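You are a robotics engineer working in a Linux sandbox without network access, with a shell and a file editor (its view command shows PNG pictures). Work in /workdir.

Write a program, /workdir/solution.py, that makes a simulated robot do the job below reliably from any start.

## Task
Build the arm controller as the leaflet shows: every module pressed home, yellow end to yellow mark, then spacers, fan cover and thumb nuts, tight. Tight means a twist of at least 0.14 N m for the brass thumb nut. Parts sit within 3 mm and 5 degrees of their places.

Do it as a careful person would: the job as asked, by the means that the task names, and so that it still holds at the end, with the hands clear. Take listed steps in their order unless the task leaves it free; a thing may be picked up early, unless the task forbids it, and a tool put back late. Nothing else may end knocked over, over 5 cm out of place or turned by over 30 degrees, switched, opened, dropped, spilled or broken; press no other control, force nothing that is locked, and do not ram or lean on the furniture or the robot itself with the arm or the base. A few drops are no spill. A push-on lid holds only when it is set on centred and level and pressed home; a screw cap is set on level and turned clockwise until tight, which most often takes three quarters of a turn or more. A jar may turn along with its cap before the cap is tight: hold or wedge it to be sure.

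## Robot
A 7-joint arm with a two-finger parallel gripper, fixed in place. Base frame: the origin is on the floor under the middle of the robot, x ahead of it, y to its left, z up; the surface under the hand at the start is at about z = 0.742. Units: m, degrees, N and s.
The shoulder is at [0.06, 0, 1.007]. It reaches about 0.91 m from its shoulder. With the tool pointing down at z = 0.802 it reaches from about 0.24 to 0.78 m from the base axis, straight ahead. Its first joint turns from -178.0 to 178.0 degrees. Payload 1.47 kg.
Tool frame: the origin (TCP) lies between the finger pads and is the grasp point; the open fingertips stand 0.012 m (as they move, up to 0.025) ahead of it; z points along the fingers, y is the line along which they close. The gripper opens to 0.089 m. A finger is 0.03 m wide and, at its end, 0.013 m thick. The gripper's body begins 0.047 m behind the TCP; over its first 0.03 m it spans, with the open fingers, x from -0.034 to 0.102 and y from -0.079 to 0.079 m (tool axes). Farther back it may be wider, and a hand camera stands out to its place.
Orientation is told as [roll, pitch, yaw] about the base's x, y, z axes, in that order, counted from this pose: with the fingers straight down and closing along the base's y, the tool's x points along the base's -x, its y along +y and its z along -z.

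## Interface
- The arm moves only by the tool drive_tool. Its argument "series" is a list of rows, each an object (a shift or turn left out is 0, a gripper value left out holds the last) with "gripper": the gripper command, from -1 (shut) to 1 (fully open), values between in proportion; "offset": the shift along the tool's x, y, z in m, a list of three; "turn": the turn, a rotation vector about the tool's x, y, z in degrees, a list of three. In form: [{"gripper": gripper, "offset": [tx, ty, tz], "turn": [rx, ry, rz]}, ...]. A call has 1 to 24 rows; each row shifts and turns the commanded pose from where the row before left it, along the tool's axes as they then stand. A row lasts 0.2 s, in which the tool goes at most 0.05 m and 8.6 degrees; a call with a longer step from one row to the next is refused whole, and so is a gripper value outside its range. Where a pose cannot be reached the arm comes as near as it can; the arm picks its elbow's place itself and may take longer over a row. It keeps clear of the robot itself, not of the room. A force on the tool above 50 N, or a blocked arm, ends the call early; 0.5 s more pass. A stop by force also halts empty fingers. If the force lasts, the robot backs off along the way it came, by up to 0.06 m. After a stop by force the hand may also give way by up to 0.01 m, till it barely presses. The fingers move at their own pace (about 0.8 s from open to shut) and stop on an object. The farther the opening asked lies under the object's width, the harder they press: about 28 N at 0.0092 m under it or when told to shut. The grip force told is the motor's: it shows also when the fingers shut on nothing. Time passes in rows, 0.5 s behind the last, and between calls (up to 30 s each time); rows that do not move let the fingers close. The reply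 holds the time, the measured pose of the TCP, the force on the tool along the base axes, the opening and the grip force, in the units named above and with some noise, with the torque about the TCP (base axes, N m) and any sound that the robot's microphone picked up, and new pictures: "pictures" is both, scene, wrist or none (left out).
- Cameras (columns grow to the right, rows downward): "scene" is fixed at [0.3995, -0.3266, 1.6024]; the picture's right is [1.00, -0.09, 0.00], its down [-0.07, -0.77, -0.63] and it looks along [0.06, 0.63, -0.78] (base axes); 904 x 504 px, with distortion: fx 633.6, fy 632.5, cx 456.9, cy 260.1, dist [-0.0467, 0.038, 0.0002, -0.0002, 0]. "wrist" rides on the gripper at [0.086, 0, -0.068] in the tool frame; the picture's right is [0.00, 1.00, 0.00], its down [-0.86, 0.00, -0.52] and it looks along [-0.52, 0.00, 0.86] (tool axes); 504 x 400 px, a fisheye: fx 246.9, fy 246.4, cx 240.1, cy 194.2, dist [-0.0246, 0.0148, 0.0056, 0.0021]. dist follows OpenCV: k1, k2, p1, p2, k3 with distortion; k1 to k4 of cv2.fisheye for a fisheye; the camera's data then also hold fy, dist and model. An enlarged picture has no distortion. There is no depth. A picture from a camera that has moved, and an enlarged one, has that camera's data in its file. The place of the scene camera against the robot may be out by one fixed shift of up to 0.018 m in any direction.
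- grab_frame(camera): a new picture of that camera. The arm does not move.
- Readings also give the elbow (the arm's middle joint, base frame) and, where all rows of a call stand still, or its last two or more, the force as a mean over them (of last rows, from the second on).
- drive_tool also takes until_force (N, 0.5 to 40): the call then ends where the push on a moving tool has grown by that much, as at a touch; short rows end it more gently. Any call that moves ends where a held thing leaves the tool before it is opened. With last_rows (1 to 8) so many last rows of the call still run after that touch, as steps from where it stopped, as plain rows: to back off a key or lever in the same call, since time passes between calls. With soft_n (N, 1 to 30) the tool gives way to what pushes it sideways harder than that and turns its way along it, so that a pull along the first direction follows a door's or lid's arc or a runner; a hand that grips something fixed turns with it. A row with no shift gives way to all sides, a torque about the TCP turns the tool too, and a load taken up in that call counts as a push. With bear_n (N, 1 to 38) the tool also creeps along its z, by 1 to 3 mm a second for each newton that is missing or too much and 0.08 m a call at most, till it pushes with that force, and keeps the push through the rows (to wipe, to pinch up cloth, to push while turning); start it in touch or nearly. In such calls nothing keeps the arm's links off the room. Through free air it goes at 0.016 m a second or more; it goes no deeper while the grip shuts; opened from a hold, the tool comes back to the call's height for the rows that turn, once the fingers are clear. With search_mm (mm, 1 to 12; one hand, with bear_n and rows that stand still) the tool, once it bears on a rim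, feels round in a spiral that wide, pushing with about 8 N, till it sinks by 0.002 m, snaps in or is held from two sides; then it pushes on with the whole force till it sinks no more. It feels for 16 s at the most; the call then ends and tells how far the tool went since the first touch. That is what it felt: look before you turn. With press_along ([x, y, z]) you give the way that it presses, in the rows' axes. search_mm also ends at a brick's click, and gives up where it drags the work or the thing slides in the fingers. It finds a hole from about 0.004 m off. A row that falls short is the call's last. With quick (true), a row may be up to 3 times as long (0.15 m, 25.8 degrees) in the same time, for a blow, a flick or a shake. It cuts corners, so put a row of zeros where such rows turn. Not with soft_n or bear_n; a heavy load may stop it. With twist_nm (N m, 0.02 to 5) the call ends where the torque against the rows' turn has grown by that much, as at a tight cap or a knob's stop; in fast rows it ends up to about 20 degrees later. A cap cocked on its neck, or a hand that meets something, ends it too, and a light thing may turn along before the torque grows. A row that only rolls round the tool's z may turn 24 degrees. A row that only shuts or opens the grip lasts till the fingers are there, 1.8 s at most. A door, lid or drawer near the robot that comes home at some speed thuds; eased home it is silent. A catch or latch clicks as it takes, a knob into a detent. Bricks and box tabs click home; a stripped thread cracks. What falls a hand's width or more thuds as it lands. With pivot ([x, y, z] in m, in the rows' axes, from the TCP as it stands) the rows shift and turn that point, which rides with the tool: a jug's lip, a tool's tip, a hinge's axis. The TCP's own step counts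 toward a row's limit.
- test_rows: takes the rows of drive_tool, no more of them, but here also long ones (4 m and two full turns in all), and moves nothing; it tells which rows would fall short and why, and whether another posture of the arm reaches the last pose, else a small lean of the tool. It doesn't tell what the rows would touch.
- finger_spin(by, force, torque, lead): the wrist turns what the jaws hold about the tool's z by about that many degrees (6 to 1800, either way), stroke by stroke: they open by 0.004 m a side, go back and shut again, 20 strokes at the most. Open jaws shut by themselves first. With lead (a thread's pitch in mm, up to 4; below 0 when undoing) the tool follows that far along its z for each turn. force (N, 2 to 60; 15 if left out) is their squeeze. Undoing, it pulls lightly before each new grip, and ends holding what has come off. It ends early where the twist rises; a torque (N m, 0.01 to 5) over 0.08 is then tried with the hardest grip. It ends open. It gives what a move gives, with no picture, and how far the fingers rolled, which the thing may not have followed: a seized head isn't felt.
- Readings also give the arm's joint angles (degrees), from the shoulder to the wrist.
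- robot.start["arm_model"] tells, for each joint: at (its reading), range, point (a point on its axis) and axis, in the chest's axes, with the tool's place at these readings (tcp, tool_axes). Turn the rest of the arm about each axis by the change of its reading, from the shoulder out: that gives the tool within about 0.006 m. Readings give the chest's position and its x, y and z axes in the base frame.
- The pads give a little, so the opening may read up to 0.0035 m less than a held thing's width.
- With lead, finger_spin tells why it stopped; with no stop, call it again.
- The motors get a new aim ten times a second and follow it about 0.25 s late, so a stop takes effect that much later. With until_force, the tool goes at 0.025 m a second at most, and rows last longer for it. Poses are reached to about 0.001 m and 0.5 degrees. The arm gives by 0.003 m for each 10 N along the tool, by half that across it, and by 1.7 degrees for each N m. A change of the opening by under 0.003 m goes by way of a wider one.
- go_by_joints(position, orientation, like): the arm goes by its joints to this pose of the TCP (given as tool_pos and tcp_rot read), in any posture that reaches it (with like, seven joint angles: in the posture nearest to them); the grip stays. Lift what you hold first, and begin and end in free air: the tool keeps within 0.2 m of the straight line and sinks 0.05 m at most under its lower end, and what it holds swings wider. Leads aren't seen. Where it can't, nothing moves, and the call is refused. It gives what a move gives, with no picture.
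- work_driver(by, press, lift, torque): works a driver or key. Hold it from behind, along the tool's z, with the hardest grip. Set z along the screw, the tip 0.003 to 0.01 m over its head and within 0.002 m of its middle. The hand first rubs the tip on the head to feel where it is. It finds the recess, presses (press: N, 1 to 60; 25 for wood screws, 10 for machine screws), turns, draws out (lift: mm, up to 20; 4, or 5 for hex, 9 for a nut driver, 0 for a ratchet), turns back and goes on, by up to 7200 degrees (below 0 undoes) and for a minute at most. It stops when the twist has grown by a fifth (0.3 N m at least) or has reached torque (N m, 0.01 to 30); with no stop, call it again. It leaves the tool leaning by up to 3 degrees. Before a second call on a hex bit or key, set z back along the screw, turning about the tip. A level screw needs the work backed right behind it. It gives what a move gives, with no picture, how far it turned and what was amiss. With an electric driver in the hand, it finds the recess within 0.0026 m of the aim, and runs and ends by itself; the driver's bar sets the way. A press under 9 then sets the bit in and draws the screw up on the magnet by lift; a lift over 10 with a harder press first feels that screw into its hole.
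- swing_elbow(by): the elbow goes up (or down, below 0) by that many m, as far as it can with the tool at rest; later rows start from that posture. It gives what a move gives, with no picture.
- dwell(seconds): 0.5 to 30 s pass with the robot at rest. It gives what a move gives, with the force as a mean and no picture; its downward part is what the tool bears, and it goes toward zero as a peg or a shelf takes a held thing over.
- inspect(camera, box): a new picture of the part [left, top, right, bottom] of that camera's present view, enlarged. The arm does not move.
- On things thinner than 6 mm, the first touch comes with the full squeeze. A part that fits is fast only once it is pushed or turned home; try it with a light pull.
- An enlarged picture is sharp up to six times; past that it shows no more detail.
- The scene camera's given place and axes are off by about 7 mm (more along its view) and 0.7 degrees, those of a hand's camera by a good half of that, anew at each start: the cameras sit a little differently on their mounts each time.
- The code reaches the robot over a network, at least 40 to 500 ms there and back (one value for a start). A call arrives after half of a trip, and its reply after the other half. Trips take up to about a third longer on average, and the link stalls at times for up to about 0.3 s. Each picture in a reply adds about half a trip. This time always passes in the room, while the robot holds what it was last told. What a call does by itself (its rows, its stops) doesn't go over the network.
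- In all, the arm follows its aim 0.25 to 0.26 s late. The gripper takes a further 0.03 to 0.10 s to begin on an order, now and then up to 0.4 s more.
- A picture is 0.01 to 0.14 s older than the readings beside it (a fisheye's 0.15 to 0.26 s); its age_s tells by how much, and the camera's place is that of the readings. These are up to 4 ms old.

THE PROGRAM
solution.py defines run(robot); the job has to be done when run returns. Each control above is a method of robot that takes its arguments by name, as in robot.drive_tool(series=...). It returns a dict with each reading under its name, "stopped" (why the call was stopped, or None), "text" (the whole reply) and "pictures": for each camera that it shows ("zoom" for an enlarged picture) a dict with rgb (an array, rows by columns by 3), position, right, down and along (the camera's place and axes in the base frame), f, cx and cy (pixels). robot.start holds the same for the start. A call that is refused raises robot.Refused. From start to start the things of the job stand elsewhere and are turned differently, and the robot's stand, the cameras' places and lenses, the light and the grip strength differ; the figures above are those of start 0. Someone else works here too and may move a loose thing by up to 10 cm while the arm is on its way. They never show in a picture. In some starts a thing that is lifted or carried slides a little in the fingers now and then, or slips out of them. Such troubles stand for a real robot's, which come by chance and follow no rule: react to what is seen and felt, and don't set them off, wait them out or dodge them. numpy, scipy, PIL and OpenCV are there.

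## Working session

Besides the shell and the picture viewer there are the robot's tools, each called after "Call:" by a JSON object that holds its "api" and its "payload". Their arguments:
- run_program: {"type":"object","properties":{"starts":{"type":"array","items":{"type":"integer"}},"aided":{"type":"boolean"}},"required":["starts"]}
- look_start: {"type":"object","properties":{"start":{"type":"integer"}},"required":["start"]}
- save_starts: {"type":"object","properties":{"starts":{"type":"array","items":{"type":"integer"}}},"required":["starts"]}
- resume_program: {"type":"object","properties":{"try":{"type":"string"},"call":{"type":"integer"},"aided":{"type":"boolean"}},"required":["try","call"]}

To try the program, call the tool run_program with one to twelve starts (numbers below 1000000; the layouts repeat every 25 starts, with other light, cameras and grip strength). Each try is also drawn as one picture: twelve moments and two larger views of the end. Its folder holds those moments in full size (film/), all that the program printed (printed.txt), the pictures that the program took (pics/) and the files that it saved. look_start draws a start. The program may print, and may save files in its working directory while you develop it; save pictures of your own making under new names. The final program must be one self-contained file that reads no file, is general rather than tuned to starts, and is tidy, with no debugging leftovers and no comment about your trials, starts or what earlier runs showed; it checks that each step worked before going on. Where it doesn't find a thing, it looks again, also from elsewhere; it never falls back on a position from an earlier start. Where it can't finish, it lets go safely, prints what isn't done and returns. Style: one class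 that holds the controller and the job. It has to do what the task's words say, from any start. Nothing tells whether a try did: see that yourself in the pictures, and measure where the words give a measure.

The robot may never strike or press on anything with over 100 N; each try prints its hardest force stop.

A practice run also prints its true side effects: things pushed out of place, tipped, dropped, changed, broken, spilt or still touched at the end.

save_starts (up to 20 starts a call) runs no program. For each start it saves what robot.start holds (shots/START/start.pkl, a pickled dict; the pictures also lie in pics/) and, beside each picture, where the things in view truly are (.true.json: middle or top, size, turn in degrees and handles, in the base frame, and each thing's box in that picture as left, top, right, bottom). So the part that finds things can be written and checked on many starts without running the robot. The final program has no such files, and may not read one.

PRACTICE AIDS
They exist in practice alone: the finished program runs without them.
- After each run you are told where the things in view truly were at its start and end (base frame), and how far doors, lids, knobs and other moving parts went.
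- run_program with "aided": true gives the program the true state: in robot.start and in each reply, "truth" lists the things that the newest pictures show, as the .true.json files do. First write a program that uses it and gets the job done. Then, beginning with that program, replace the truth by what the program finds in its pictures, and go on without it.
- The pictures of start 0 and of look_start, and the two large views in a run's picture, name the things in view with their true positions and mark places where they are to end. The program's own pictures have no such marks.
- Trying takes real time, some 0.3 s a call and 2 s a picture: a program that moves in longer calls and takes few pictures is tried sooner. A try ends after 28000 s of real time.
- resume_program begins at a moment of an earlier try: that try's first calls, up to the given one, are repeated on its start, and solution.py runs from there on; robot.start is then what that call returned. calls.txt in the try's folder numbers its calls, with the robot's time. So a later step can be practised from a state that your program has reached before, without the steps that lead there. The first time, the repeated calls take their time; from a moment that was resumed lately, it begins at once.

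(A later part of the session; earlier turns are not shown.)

Call:
{"api": "run_program", "payload": {"starts": [400,401,402,403,404,405], "aided": false}}

```text
start 400: the program ran to its end; ended at 2296 s after 951 calls; force stops 0; side effects: none; picture: runs/033_start400/film.png
truly, at the start (base frame, m): white cover spacer middle [0.571, 0.302, 0.758], turned 101.0 degrees; white cover spacer middle [0.387, 0.527, 0.758], turned 164.0 degrees; white cover spacer middle [0.619, 0.315, 0.758], turned -155.0 degrees; white cover spacer middle [0.431, 0.666, 0.758], turned -51.0 degrees; clear fan cover middle [0.286, 0.375, 0.753], turned 44.0 degrees; red driver module middle [0.661, 0.272, 0.753], turned 0.0 degrees; purple driver module middle [0.594, 0.148, 0.753], turned -98.0 degrees; purple driver module middle [0.615, 0.046, 0.753], turned -176.0 degrees; red driver module middle [0.797, 0.217, 0.753], turned 71.0 degrees; blue processor stick middle [0.368, 0.201, 0.749], turned -57.0 degrees; black radio module middle [0.689, 0.01, 0.749], turned 8.0 degrees; teal power module middle [0.718, 0.186, 0.752], turned -141.0 degrees; orange relay middle [0.313, 0.263, 0.753], turned -139.0 degrees; orange relay middle [0.672, 0.09, 0.753], turned -127.0 degrees; green terminal plug middle [0.479, 0.407, 0.752], turned 36.0 degrees; green terminal plug middle [0.484, 0.054, 0.752], turned -63.0 degrees
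truly, at the end (base frame, m): white cover spacer middle [0.458, 0.357, 0.769], turned 137.0 degrees; white cover spacer middle [0.501, 0.15, 0.769], turned 60.0 degrees; white cover spacer middle [0.582, 0.232, 0.769], turned -119.0 degrees; white cover spacer middle [0.376, 0.275, 0.769], turned -100.0 degrees; clear fan cover middle [0.48, 0.253, 0.796], turned -45.0 degrees; red driver module middle [0.469, 0.315, 0.767], turned -45.0 degrees; purple driver module middle [0.493, 0.291, 0.767], turned -45.0 degrees; purple driver module middle [0.517, 0.267, 0.767], turned -45.0 degrees; red driver module middle [0.541, 0.243, 0.767], turned -45.0 degrees; blue processor stick middle [0.44, 0.288, 0.763], turned -45.0 degrees; black radio module middle [0.48, 0.249, 0.763], turned -45.0 degrees; teal power module middle [0.516, 0.212, 0.765], turned -45.0 degrees; orange relay middle [0.462, 0.21, 0.766], turned 135.0 degrees; orange relay middle [0.486, 0.186, 0.766], turned -45.0 degrees; green terminal plug middle [0.412, 0.259, 0.765], turned -45.0 degrees; green terminal plug middle [0.436, 0.235, 0.765], turned -45.0 degrees
The controller is built.

start 401: the program ran to its end; ended at 2128 s after 930 calls; force stops 0; side effects: none; picture: runs/033_start401/film.png
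truly, at the start (base frame, m): white cover spacer middle [0.366, 0.202, 0.758], turned -129.0 degrees; white cover spacer middle [0.311, 0.595, 0.758], turned -64.0 degrees; white cover spacer middle [0.266, 0.281, 0.758], turned 71.0 degrees; white cover spacer middle [0.224, 0.54, 0.758], turned -11.0 degrees; clear fan cover middle [0.271, 0.426, 0.753], turned 45.0 degrees; red driver module middle [0.334, 0.22, 0.753], turned -54.0 degrees; purple driver module middle [0.73, 0.145, 0.753], turned 133.0 degrees; purple driver module middle [0.663, 0.08, 0.753], turned -160.0 degrees; red driver module middle [0.473, 0.099, 0.753], turned 104.0 degrees; blue processor stick middle [0.699, 0.22, 0.749], turned -65.0 degrees; black radio module middle [0.627, 0.175, 0.749], turned 19.0 degrees; teal power module middle [0.562, 0.205, 0.752], turned 127.0 degrees; orange relay middle [0.525, 0.021, 0.753], turned 42.0 degrees; orange relay middle [0.608, 0.304, 0.753], turned 22.0 degrees; green terminal plug middle [0.839, 0.291, 0.752], turned -52.0 degrees; green terminal plug middle [0.605, 0.232, 0.752], turned 177.0 degrees
truly, at the end (base frame, m): white cover spacer middle [0.423, 0.392, 0.769], turned -96.0 degrees; white cover spacer middle [0.341, 0.31, 0.769], turned -171.0 degrees; white cover spacer middle [0.548, 0.267, 0.769], turned -35.0 degrees; white cover spacer middle [0.465, 0.185, 0.769], turned -137.0 degrees; clear fan cover middle [0.443, 0.289, 0.796], turned -45.0 degrees; red driver module middle [0.433, 0.35, 0.767], turned -45.0 degrees; purple driver module middle [0.482, 0.302, 0.767], turned -45.0 degrees; purple driver module middle [0.457, 0.326, 0.766], turned -45.0 degrees; red driver module middle [0.506, 0.278, 0.767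], turned -45.0 degrees; blue processor stick middle [0.405, 0.323, 0.763], turned -46.0 degrees; black radio module middle [0.444, 0.284, 0.763], turned -45.0 degrees; teal power module middle [0.481, 0.247, 0.765], turned -45.0 degrees; orange relay middle [0.451, 0.221, 0.766], turned 135.0 degrees; orange relay middle [0.426, 0.246, 0.766], turned -45.0 degrees; green terminal plug middle [0.401, 0.271, 0.765], turned -45.0 degrees; green terminal plug middle [0.377, 0.295, 0.765], turned 135.0 degrees
Trying again: the purple driver is not where it was.
The controller is built.

start 402: the program ran to its end; ended at 2352 s after 957 calls; force stops 0; side effects: none; picture: runs/033_start402/film.png
truly, at the start (base frame, m): white cover spacer middle [0.538, -0.027, 0.758], turned 38.0 degrees; white cover spacer middle [0.383, 0.064, 0.758], turned 22.0 degrees; white cover spacer middle [0.328, -0.087, 0.758], turned 117.0 degrees; white cover spacer middle [0.519, 0.231, 0.758], turned -180.0 degrees; clear fan cover middle [0.374, 0.167, 0.753], turned 4.0 degrees; red driver module middle [0.396, -0.275, 0.753], turned -107.0 degrees; purple driver module middle [0.608, -0.304, 0.753], turned -164.0 degrees; purple driver module middle [0.546, -0.26, 0.753], turned 70.0 degrees; red driver module middle [0.387, -0.358, 0.753], turned -111.0 degrees; blue processor stick middle [0.5, -0.359, 0.749], turned 23.0 degrees; black radio module middle [0.315, -0.201, 0.749], turned 88.0 degrees; teal power module middle [0.268, -0.123, 0.752], turned 146.0 degrees; orange relay middle [0.427, -0.228, 0.753], turned 27.0 degrees; orange relay middle [0.304, -0.278, 0.753], turned 38.0 degrees; green terminal plug middle [0.276, -0.37, 0.752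], turned 141.0 degrees; green terminal plug middle [0.31, 0.011, 0.752], turned 95.0 degrees
truly, at the end (base frame, m): white cover spacer middle [0.476, -0.148, 0.769], turned -12.0 degrees; white cover spacer middle [0.36, -0.149, 0.769], turned 10.0 degrees; white cover spacer middle [0.476, 0.027, 0.769], turned 167.0 degrees; white cover spacer middle [0.36, 0.028, 0.769], turned -131.0 degrees; clear fan cover middle [0.418, -0.06, 0.796], turned -90.0 degrees; red driver module middle [0.454, -0.01, 0.767], turned -90.0 degrees; purple driver module middle [0.454, -0.077, 0.767], turned -90.0 degrees; purple driver module middle [0.454, -0.043, 0.767], turned -90.0 degrees; red driver module middle [0.454, -0.111, 0.767], turned -90.0 degrees; blue processor stick middle [0.415, -0.008, 0.763], turned -90.0 degrees; black radio module middle [0.415, -0.063, 0.763], turned -89.0 degrees; teal power module middle [0.415, -0.115, 0.765], turned -90.0 degrees; orange relay middle [0.375, -0.078, 0.766], turned 90.0 degrees; orange relay middle [0.375, -0.112, 0.766], turned 90.0 degrees; green terminal plug middle [0.375, -0.042, 0.765], turned -90.0 degrees; green terminal plug middle [0.375, -0.008, 0.765], turned 90.0 degrees
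The controller is built.

start 403: the program ran to its end; ended at 2072 s after 932 calls; force stops 0; side effects: none; picture: runs/033_start403/film.png
truly, at the start (base frame, m): white cover spacer middle [0.427, 0.515, 0.758], turned -87.0 degrees; white cover spacer middle [0.519, 0.396, 0.758], turned -70.0 degrees; white cover spacer middle [0.325, 0.345, 0.758], turned -179.0 degrees; white cover spacer middle [0.445, 0.454, 0.758], turned 81.0 degrees; clear fan cover middle [0.257, 0.452, 0.753], turned 34.0 degrees; red driver module middle [0.649, 0.198, 0.753], turned -160.0 degrees; purple driver module middle [0.61, 0.234, 0.753], turned 165.0 degrees; purple driver module middle [0.581, 0.109, 0.753], turned -59.0 degrees; red driver module middle [0.755, 0.247, 0.753], turned 64.0 degrees; blue processor stick middle [0.724, 0.13, 0.749], turned -116.0 degrees; black radio module middle [0.525, 0.189, 0.749], turned 63.0 degrees; teal power module middle [0.376, 0.171, 0.752], turned -172.0 degrees; orange relay middle [0.622, 0.314, 0.753], turned -21.0 degrees; orange relay middle [0.706, 0.193, 0.753], turned 118.0 degrees; green terminal plug middle [0.439, 0.147, 0.752], turned -124.0 degrees; green terminal plug middle [0.301, 0.266, 0.752], turned 112.0 degrees
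truly, at the end (base frame, m): white cover spacer middle [0.34, 0.31, 0.769], turned -52.0 degrees; white cover spacer middle [0.423, 0.392, 0.769], turned -115.0 degrees; white cover spacer middle [0.548, 0.268, 0.769], turned 175.0 degrees; white cover spacer middle [0.465, 0.185, 0.769], turned 135.0 degrees; clear fan cover middle [0.444, 0.289, 0.796], turned -45.0 degrees; red driver module middle [0.433, 0.35, 0.766], turned -45.0 degrees; purple driver module middle [0.457, 0.326, 0.767], turned -45.0 degrees; purple driver module middle [0.482, 0.302, 0.767], turned -45.0 degrees; red driver module middle [0.505, 0.278, 0.767], turned -45.0 degrees; blue processor stick middle [0.405, 0.323, 0.763], turned -45.0 degrees; black radio module middle [0.444, 0.284, 0.763], turned -45.0 degrees; teal power module middle [0.481, 0.247, 0.765], turned -45.0 degrees; orange relay middle [0.426, 0.245, 0.766], turned 135.0 degrees; orange relay middle [0.451, 0.221, 0.766], turned 135.0 degrees; green terminal plug middle [0.377, 0.295, 0.765], turned -45.0 degrees; green terminal plug middle [0.401, 0.271, 0.765], turned 135.0 degrees
Trying again: the purple driver did not come up in the fingers as it should.
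The controller is built.

start 404: the program crashed; ended at 1903 s after 1001 calls; force stops 0; side effects: none; picture: runs/033_start404/film.png
truly, at the start (base frame, m): white cover spacer middle [0.404, 0.595, 0.758], turned 112.0 degrees; white cover spacer middle [0.484, 0.392, 0.758], turned 100.0 degrees; white cover spacer middle [0.377, 0.192, 0.758], turned 42.0 degrees; clear fan cover middle [0.234, 0.454, 0.753], turned 40.0 degrees; red driver module middle [0.747, 0.228, 0.753], turned -174.0 degrees; purple driver module middle [0.514, 0.031, 0.753], turned 173.0 degrees; purple driver module middle [0.616, 0.143, 0.753], turned -14.0 degrees; red driver module middle [0.563, 0.358, 0.753], turned -116.0 degrees; blue processor stick middle [0.501, 0.128, 0.749], turned -130.0 degrees; black radio module middle [0.468, 0.077, 0.749], turned -142.0 degrees; teal power module middle [0.816, 0.273, 0.752], turned -23.0 degrees; orange relay middle [0.578, 0.318, 0.753], turned 64.0 degrees; orange relay middle [0.457, 0.133, 0.753], turned -139.0 degrees; green terminal plug middle [0.32, 0.246, 0.752], turned -159.0 degrees; green terminal plug middle [0.628, 0.086, 0.752], turned -100.0 degrees; brass thumb nut middle [0.38, 0.567, 0.748], turned 45.0 degrees
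truly, at the end (base frame, m): white cover spacer middle [0.465, 0.186, 0.769], turned 33.0 degrees; white cover spacer middle [0.341, 0.31, 0.769], turned -103.0 degrees; white cover spacer middle [0.423, 0.392, 0.769], turned 158.0 degrees; white cover spacer middle [0.547, 0.268, 0.769], turned 78.0 degrees; clear fan cover middle [0.444, 0.29, 0.796], turned -45.0 degrees; red driver module middle [0.506, 0.278, 0.767], turned -45.0 degrees; purple driver module middle [0.482, 0.302, 0.767], turned -45.0 degrees; purple driver module middle [0.458, 0.326, 0.767], turned -45.0 degrees; red driver module middle [0.433, 0.35, 0.767], turned -45.0 degrees; blue processor stick middle [0.405, 0.323, 0.763], turned -46.0 degrees; black radio module middle [0.444, 0.284, 0.763], turned -45.0 degrees; teal power module middle [0.481, 0.247, 0.765], turned -45.0 degrees; orange relay middle [0.426, 0.245, 0.766], turned 135.0 degrees; orange relay middle [0.451, 0.221, 0.766], turned -45.0 degrees; green terminal plug middle [0.377, 0.295, 0.765], turned 135.0 degrees; green terminal plug middle [0.401, 0.271, 0.765], turned -45.0 degrees
Trying again: the red driver has slipped.
Trying again: the orange relay has slipped.
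Trying again: a move ended early: stopped in row 9: the held thing left the tool; the commanded pose is now the measured one.
Trying again: the fingers met something on their way to the thumb nut.
Trying again: the fingers met something on their way to the thumb nut.
Trying again: the fingers met something on their way to the thumb nut.
Trying again: the fingers met something on their way to the thumb nut.
Traceback (most recent call last):
  File "solution.py", line 1684, in run
    Assembler(robot).work()
    ~~~~~~~~~~~~~~~~~~~~~^^
  File "solution.py", line 1673, in work
    self.assemble()
    ~~~~~~~~~~~~~^^
  File "solution.py", line 1658, in assemble
    self.persist(self.take_step, step, shape)
    ~~~~~~~~~~~~^^^^^^^^^^^^^^^^^^^^^^^^^^^^^
  File "solution.py", line 1631, in persist
    action(*arguments)
    ~~~~~~^^^^^^^^^^^^
  File "solution.py", line 1646, in take_step
    self.fit_part(shape)
    ~~~~~~~~~~~~~^^^^^^^
  File "solution.py", line 1602, in fit_part
    self.fetch(shape)
    ~~~~~~~~~~^^^^^^^
  File "solution.py", line 1478, in fetch
    self.pick(*((part, plan) if plan else self.plan_clearing(part)))
                                          ~~~~~~~~~~~~~~~~~~^^^^^^
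  File "solution.py", line 1348, in plan_clearing
    and other.trust > SURE and norm(other.spot - part.spot) < 70]
                                                 ^^^^^^^^^
AttributeError: 'types.SimpleNamespace' object has no attribute 'spot'

start 405: the program ran to its end; ended at 2306 s after 949 calls; force stops 0; side effects: none; picture: runs/033_start405/film.png
truly, at the start (base frame, m): white cover spacer middle [0.468, 0.363, 0.758], turned -162.0 degrees; white cover spacer middle [0.339, 0.504, 0.758], turned -15.0 degrees; white cover spacer middle [0.392, 0.622, 0.758], turned -94.0 degrees; white cover spacer middle [0.521, 0.106, 0.758], turned 104.0 degrees; clear fan cover middle [0.223, 0.412, 0.753], turned 60.0 degrees; red driver module middle [0.707, 0.182, 0.753], turned -39.0 degrees; purple driver module middle [0.522, 0.285, 0.753], turned 176.0 degrees; purple driver module middle [0.638, 0.15, 0.753], turned 100.0 degrees; red driver module middle [0.646, 0.236, 0.753], turned 108.0 degrees; blue processor stick middle [0.582, 0.112, 0.749], turned 135.0 degrees; black radio module middle [0.494, 0.163, 0.749], turned -129.0 degrees; teal power module middle [0.363, 0.168, 0.752], turned -81.0 degrees; orange relay middle [0.552, 0.077, 0.753], turned 10.0 degrees; orange relay middle [0.52, 0.032, 0.753], turned -57.0 degrees; green terminal plug middle [0.477, 0.015, 0.752], turned 133.0 degrees; green terminal plug middle [0.249, 0.225, 0.752], turned 19.0 degrees
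truly, at the end (base frame, m): white cover spacer middle [0.387, 0.356, 0.769], turned 155.0 degrees; white cover spacer middle [0.43, 0.149, 0.769], turned -120.0 degrees; white cover spacer middle [0.305, 0.274, 0.769], turned 174.0 degrees; white cover spacer middle [0.512, 0.232, 0.769], turned 98.0 degrees; clear fan cover middle [0.409, 0.254, 0.796], turned -45.0 degrees; red driver module middle [0.47, 0.243, 0.767], turned -45.0 degrees; purple driver module middle [0.422, 0.291, 0.767], turned -45.0 degrees; purple driver module middle [0.446, 0.267, 0.767], turned -45.0 degrees; red driver module middle [0.398, 0.315, 0.767], turned -45.0 degrees; blue processor stick middle [0.37, 0.288, 0.763], turned -45.0 degrees; black radio module middle [0.409, 0.249, 0.763], turned -45.0 degrees; teal power module middle [0.446, 0.212, 0.765], turned -45.0 degrees; orange relay middle [0.391, 0.21, 0.766], turned 135.0 degrees; orange relay middle [0.415, 0.186, 0.766], turned -45.0 degrees; green terminal plug middle [0.366, 0.235, 0.765], turned 135.0 degrees; green terminal plug middle [0.342, 0.259, 0.765], turned -45.0 degrees
Trying again: the orange relay did not come up in the fingers as it should.
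The controller is built.
```

```bash
cd /workdir; md5sum solution.py dev/main.py; cat runs/033_start404/printed.txt | head -12; ls runs/033_start404; ls runs/033_start404/pics | tail -60 | tr '\n' ' '; tail -130 runs/033_start404/calls.txt | cut -c1-200; cat tmp/p1.py
```

```text
e78608d241635e0db8f3d1ca80f219f2  solution.py
e78608d241635e0db8f3d1ca80f219f2  dev/main.py
Trying again: the red driver has slipped.
Trying again: the orange relay has slipped.
Trying again: a move ended early: stopped in row 9: the held thing left the tool; the commanded pose is now the measured one.
Trying again: the fingers met something on their way to the thumb nut.
Trying again: the fingers met something on their way to the thumb nut.
Trying again: the fingers met something on their way to the thumb nut.
Trying again: the fingers met something on their way to the thumb nut.
Traceback (most recent call last):
calls.txt
film
film.png
pics
printed.txt
solution.py
852_zoom.json 852_zoom.png 861_zoom.json 861_zoom.png 876_zoom.json 876_zoom.png 879_zoom.json 879_zoom.png 882_zoom.json 882_zoom.png 885_zoom.json 885_zoom.png 889_zoom.json 889_zoom.png 897_zoom.json 897_zoom.png 910_zoom.json 910_zoom.png 913_zoom.json 913_zoom.png 917_zoom.json 917_zoom.png 920_zoom.json 920_zoom.png 924_zoom.json 924_zoom.png 935_zoom.json 935_zoom.png 938_zoom.json 938_zoom.png 941_zoom.json 941_zoom.png 944_zoom.json 944_zoom.png 947_zoom.json 947_zoom.png 951_zoom.json 951_zoom.png 958_zoom.json 958_zoom.png 964_zoom.json 964_zoom.png 967_zoom.json 967_zoom.png 970_zoom.json 970_zoom.png 973_zoom.json 973_zoom.png 976_zoom.json 976_zoom.png 980_zoom.json 980_zoom.png 986_zoom.json 986_zoom.png 993_zoom.json 993_zoom.png 996_zoom.json 996_zoom.png 999_zoom.json 999_zoom.png 872 1552.5 s drive_tool
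873 1554.1 s go_by_joints
874 1555.2 s dwell
875 1555.4 s inspect
876 1560.2 s go_by_joints
877 1561.3 s dwell
878 1561.5 s inspect
879 1568.2 s go_by_joints
880 1569.4 s dwell
881 1569.5 s inspect
882 1573.6 s go_by_joints
883 1574.7 s dwell
884 1574.8 s inspect
885 1578.9 s go_by_joints
886 1580.1 s dwell
887 1580.2 s inspect
888 1584.6 s go_by_joints
889 1588.4 s go_by_joints
890 1589.5 s dwell
891 1589.7 s inspect
892 1620.7 s go_by_joints
893 1623.3 s go_by_joints
894 1624.5 s go_by_joints
895 1625.4 s drive_tool
896 1626.5 s dwell
897 1626.7 s inspect
898 1627.7 s drive_tool
899 1628.8 s drive_tool
900 1629.8 s drive_tool
901 1633.3 s go_by_joints
902 1634.4 s dwell
903 1634.5 s inspect
904 1638.9 s go_by_joints
905 1640.0 s dwell
906 1640.1 s inspect
907 1647.1 s go_by_joints
908 1648.2 s dwell
909 1648.4 s inspect
910 1653.3 s go_by_joints
911 1654.5 s dwell
912 1654.6 s inspect
913 1658.0 s go_by_joints
914 1659.2 s dwell
915 1659.3 s inspect
916 1663.7 s go_by_joints
917 1667.5 s go_by_joints
918 1668.6 s dwell
919 1668.8 s inspect
920 1699.8 s go_by_joints
921 1702.4 s go_by_joints
922 1703.5 s go_by_joints
923 1704.3 s drive_tool
924 1705.5 s dwell
925 1705.6 s inspect
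926 1707.1 s drive_tool
927 1708.2 s drive_tool
928 1709.3 s drive_tool
929 1712.7 s go_by_joints
930 1713.9 s dwell
931 1714.2 s inspect
932 1719.0 s go_by_joints
933 1720.1 s dwell
934 1720.3 s inspect
935 1727.6 s go_by_joints
936 1728.7 s dwell
937 1729.0 s inspect
938 1733.0 s go_by_joints
939 1734.1 s dwell
940 1734.3 s inspect
941 1739.0 s go_by_joints
942 1740.2 s dwell
943 1740.3 s inspect
944 1743.7 s go_by_joints
945 1746.7 s go_by_joints
946 1747.8 s dwell
947 1747.9 s inspect
948 1780.2 s go_by_joints
949 1781.0 s drive_tool
950 1782.2 s dwell
951 1782.5 s inspect
952 1783.5 s drive_tool
953 1784.6 s drive_tool
954 1785.7 s drive_tool
955 1787.1 s go_by_joints
956 1788.2 s dwell
957 1788.4 s inspect
958 1792.9 s go_by_joints
959 1794.0 s dwell
960 1794.2 s inspect
961 1801.2 s go_by_joints
962 1802.3 s dwell
963 1802.5 s inspect
964 1808.0 s go_by_joints
965 1809.1 s dwell
966 1809.2 s inspect
967 1812.0 s go_by_joints
968 1813.2 s dwell
969 1813.3 s inspect
970 1815.5 s go_by_joints
971 1821.6 s go_by_joints
972 1822.8 s go_by_joints
973 1824.0 s dwell
974 1824.1 s inspect
975 1856.5 s go_by_joints
976 1858.7 s go_by_joints
977 1859.6 s drive_tool
978 1860.7 s dwell
979 1860.9 s inspect
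980 1861.9 s drive_tool
981 1862.9 s drive_tool
982 1864.0 s drive_tool
983 1865.3 s go_by_joints
984 1866.5 s dwell
985 1866.6 s inspect
986 1872.8 s go_by_joints
987 1873.9 s dwell
988 1874.0 s inspect
989 1881.4 s go_by_joints
990 1882.5 s dwell
991 1882.7 s inspect
992 1886.3 s go_by_joints
993 1887.5 s dwell
994 1887.6 s inspect
995 1893.0 s go_by_joints
996 1894.1 s dwell
997 1894.3 s inspect
998 1898.2 s go_by_joints
999 1901.4 s go_by_joints
1000 1902.5 s dwell
1001 1902.7 s inspect
import sys,glob,os; sys.path.insert(0,'/workdir/dev')
from data import *
r=sys.argv[1]; lo,hi=map(int,sys.argv[2:4]); size=int(sys.argv[4]); ims=[]
for f in sorted(glob.glob(f'/workdir/runs/{r}/pics/*.png'),key=lambda f:int(os.path.basename(f).split('_')[0])):
    n=int(os.path.basename(f).split('_')[0])
    if lo<=n<=hi:
        im=cv2.resize(cv2.imread(f)[...,::-1],(size,size),interpolation=cv2.INTER_AREA); cv2.putText(im,str(n),(4,16),0,.5,(255,255,0),1); ims.append(im)
sheet(ims,1600//size); print(len(ims))
```

View /workdir/runs/033_start404/film.png

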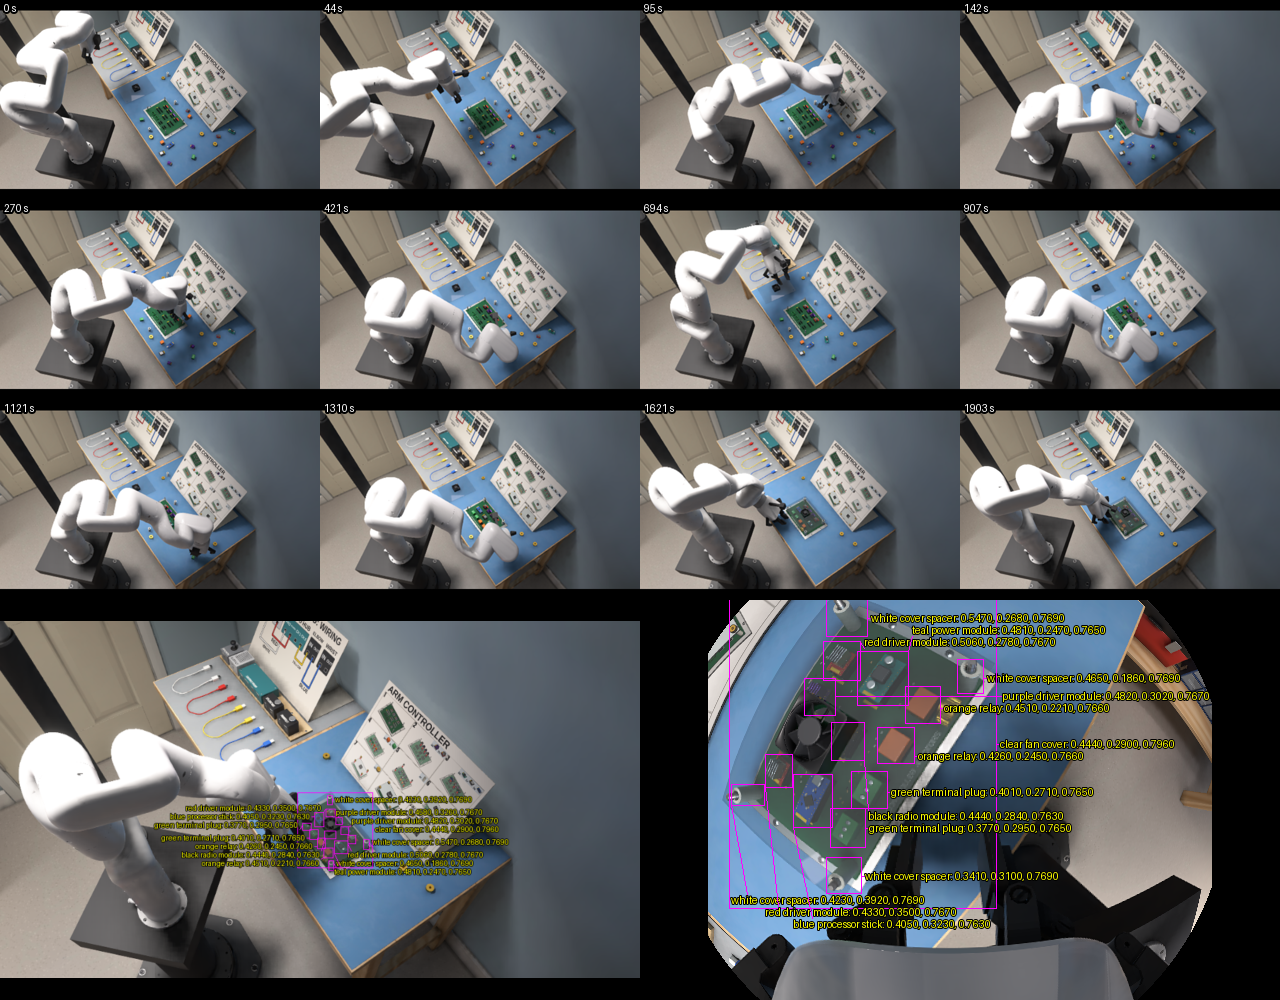

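```bash
cd /workdir; python tmp/p1.py 033_start404 825 925 320; sed -n '820,875p' runs/033_start404/calls.txt | tr '\n' ';'
```

```text
19
820 1472.2 s inspect;821 1478.4 s go_by_joints;822 1479.5 s dwell;823 1479.7 s inspect;824 1483.3 s go_by_joints;825 1484.5 s dwell;826 1484.6 s inspect;827 1489.0 s go_by_joints;828 1490.3 s drive_tool;829 1491.4 s dwell;830 1491.5 s inspect;831 1492.5 s drive_tool;832 1494.6 s drive_tool;833 1495.8 s drive_tool;834 1496.9 s drive_tool;835 1498.1 s drive_tool;836 1501.2 s drive_tool;837 1502.4 s dwell;838 1502.5 s inspect;839 1504.2 s drive_tool;840 1505.2 s drive_tool;841 1506.3 s drive_tool;842 1507.4 s drive_tool;843 1508.4 s drive_tool;844 1509.5 s drive_tool;845 1510.5 s drive_tool;846 1512.2 s drive_tool;847 1513.2 s drive_tool;848 1514.7 s drive_tool;849 1517.1 s go_by_joints;850 1518.3 s dwell;851 1518.4 s inspect;852 1522.0 s go_by_joints;853 1523.1 s dwell;854 1523.3 s inspect;855 1529.5 s go_by_joints;856 1530.7 s dwell;857 1530.8 s inspect;858 1534.6 s go_by_joints;859 1535.8 s dwell;860 1535.9 s inspect;861 1538.4 s go_by_joints;862 1539.6 s drive_tool;863 1540.8 s dwell;864 1540.9 s inspect;865 1541.9 s drive_tool;866 1543.9 s drive_tool;867 1545.0 s drive_tool;868 1546.0 s drive_tool;869 1547.1 s drive_tool;870 1548.3 s drive_tool;871 1551.3 s drive_tool;872 1552.5 s drive_tool;873 1554.1 s go_by_joints;874 1555.2 s dwell;875 1555.4 s inspect;
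```

View /workdir/tmp/m.png

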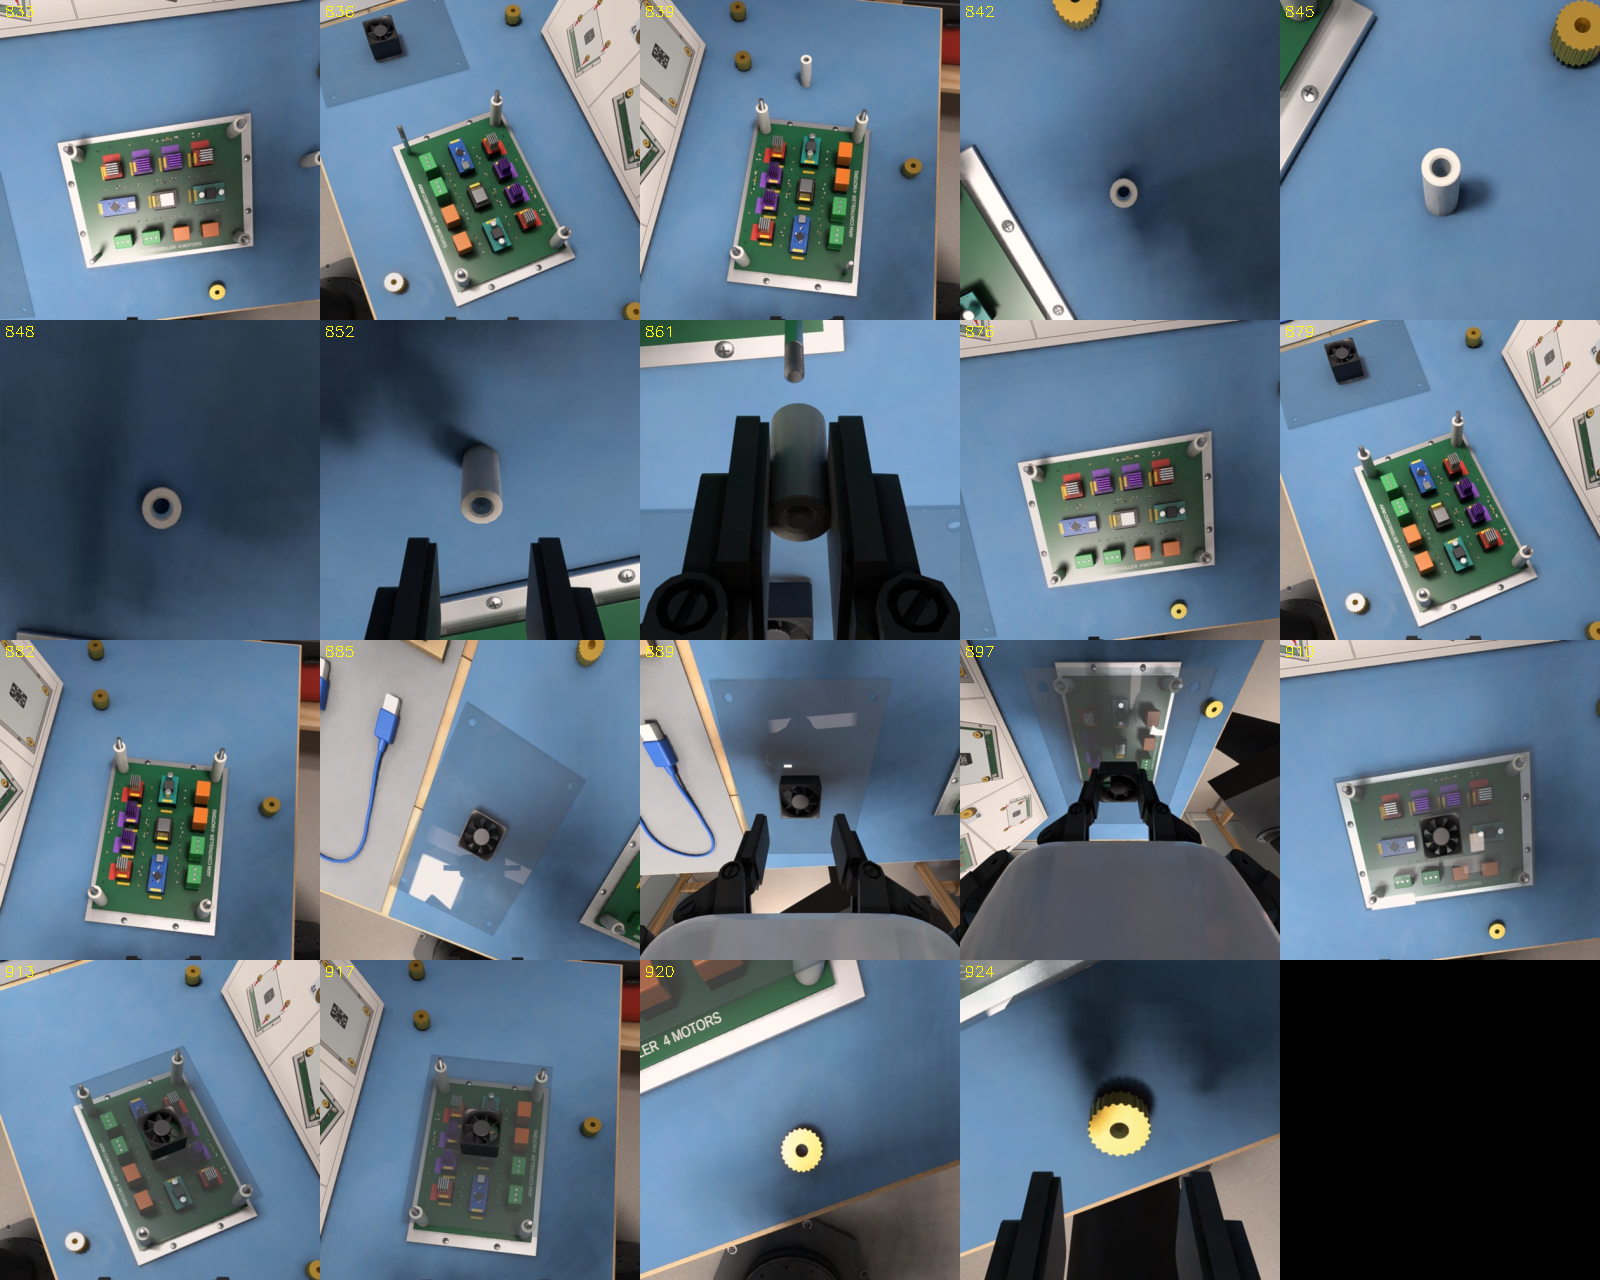

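```bash
cd /workdir; python tmp/p1.py 033_start404 926 1100 320; ls runs/033_start404/pics | sort -n | tail -44 | grep png | tr '\n' ' '
```

```text
34
980_zoom.png 986_zoom.png 993_zoom.png 996_zoom.png 999_zoom.png 1002_zoom.png 1005_zoom.png 1009_zoom.png 1013_zoom.png 1019_zoom.png 1022_zoom.png 1026_zoom.png 1029_zoom.png 1032_zoom.png 1037_zoom.png 1042_zoom.png 1048_zoom.png 1051_zoom.png 1054_zoom.png 1057_zoom.png 1060_zoom.png 1065_zoom.png 
```

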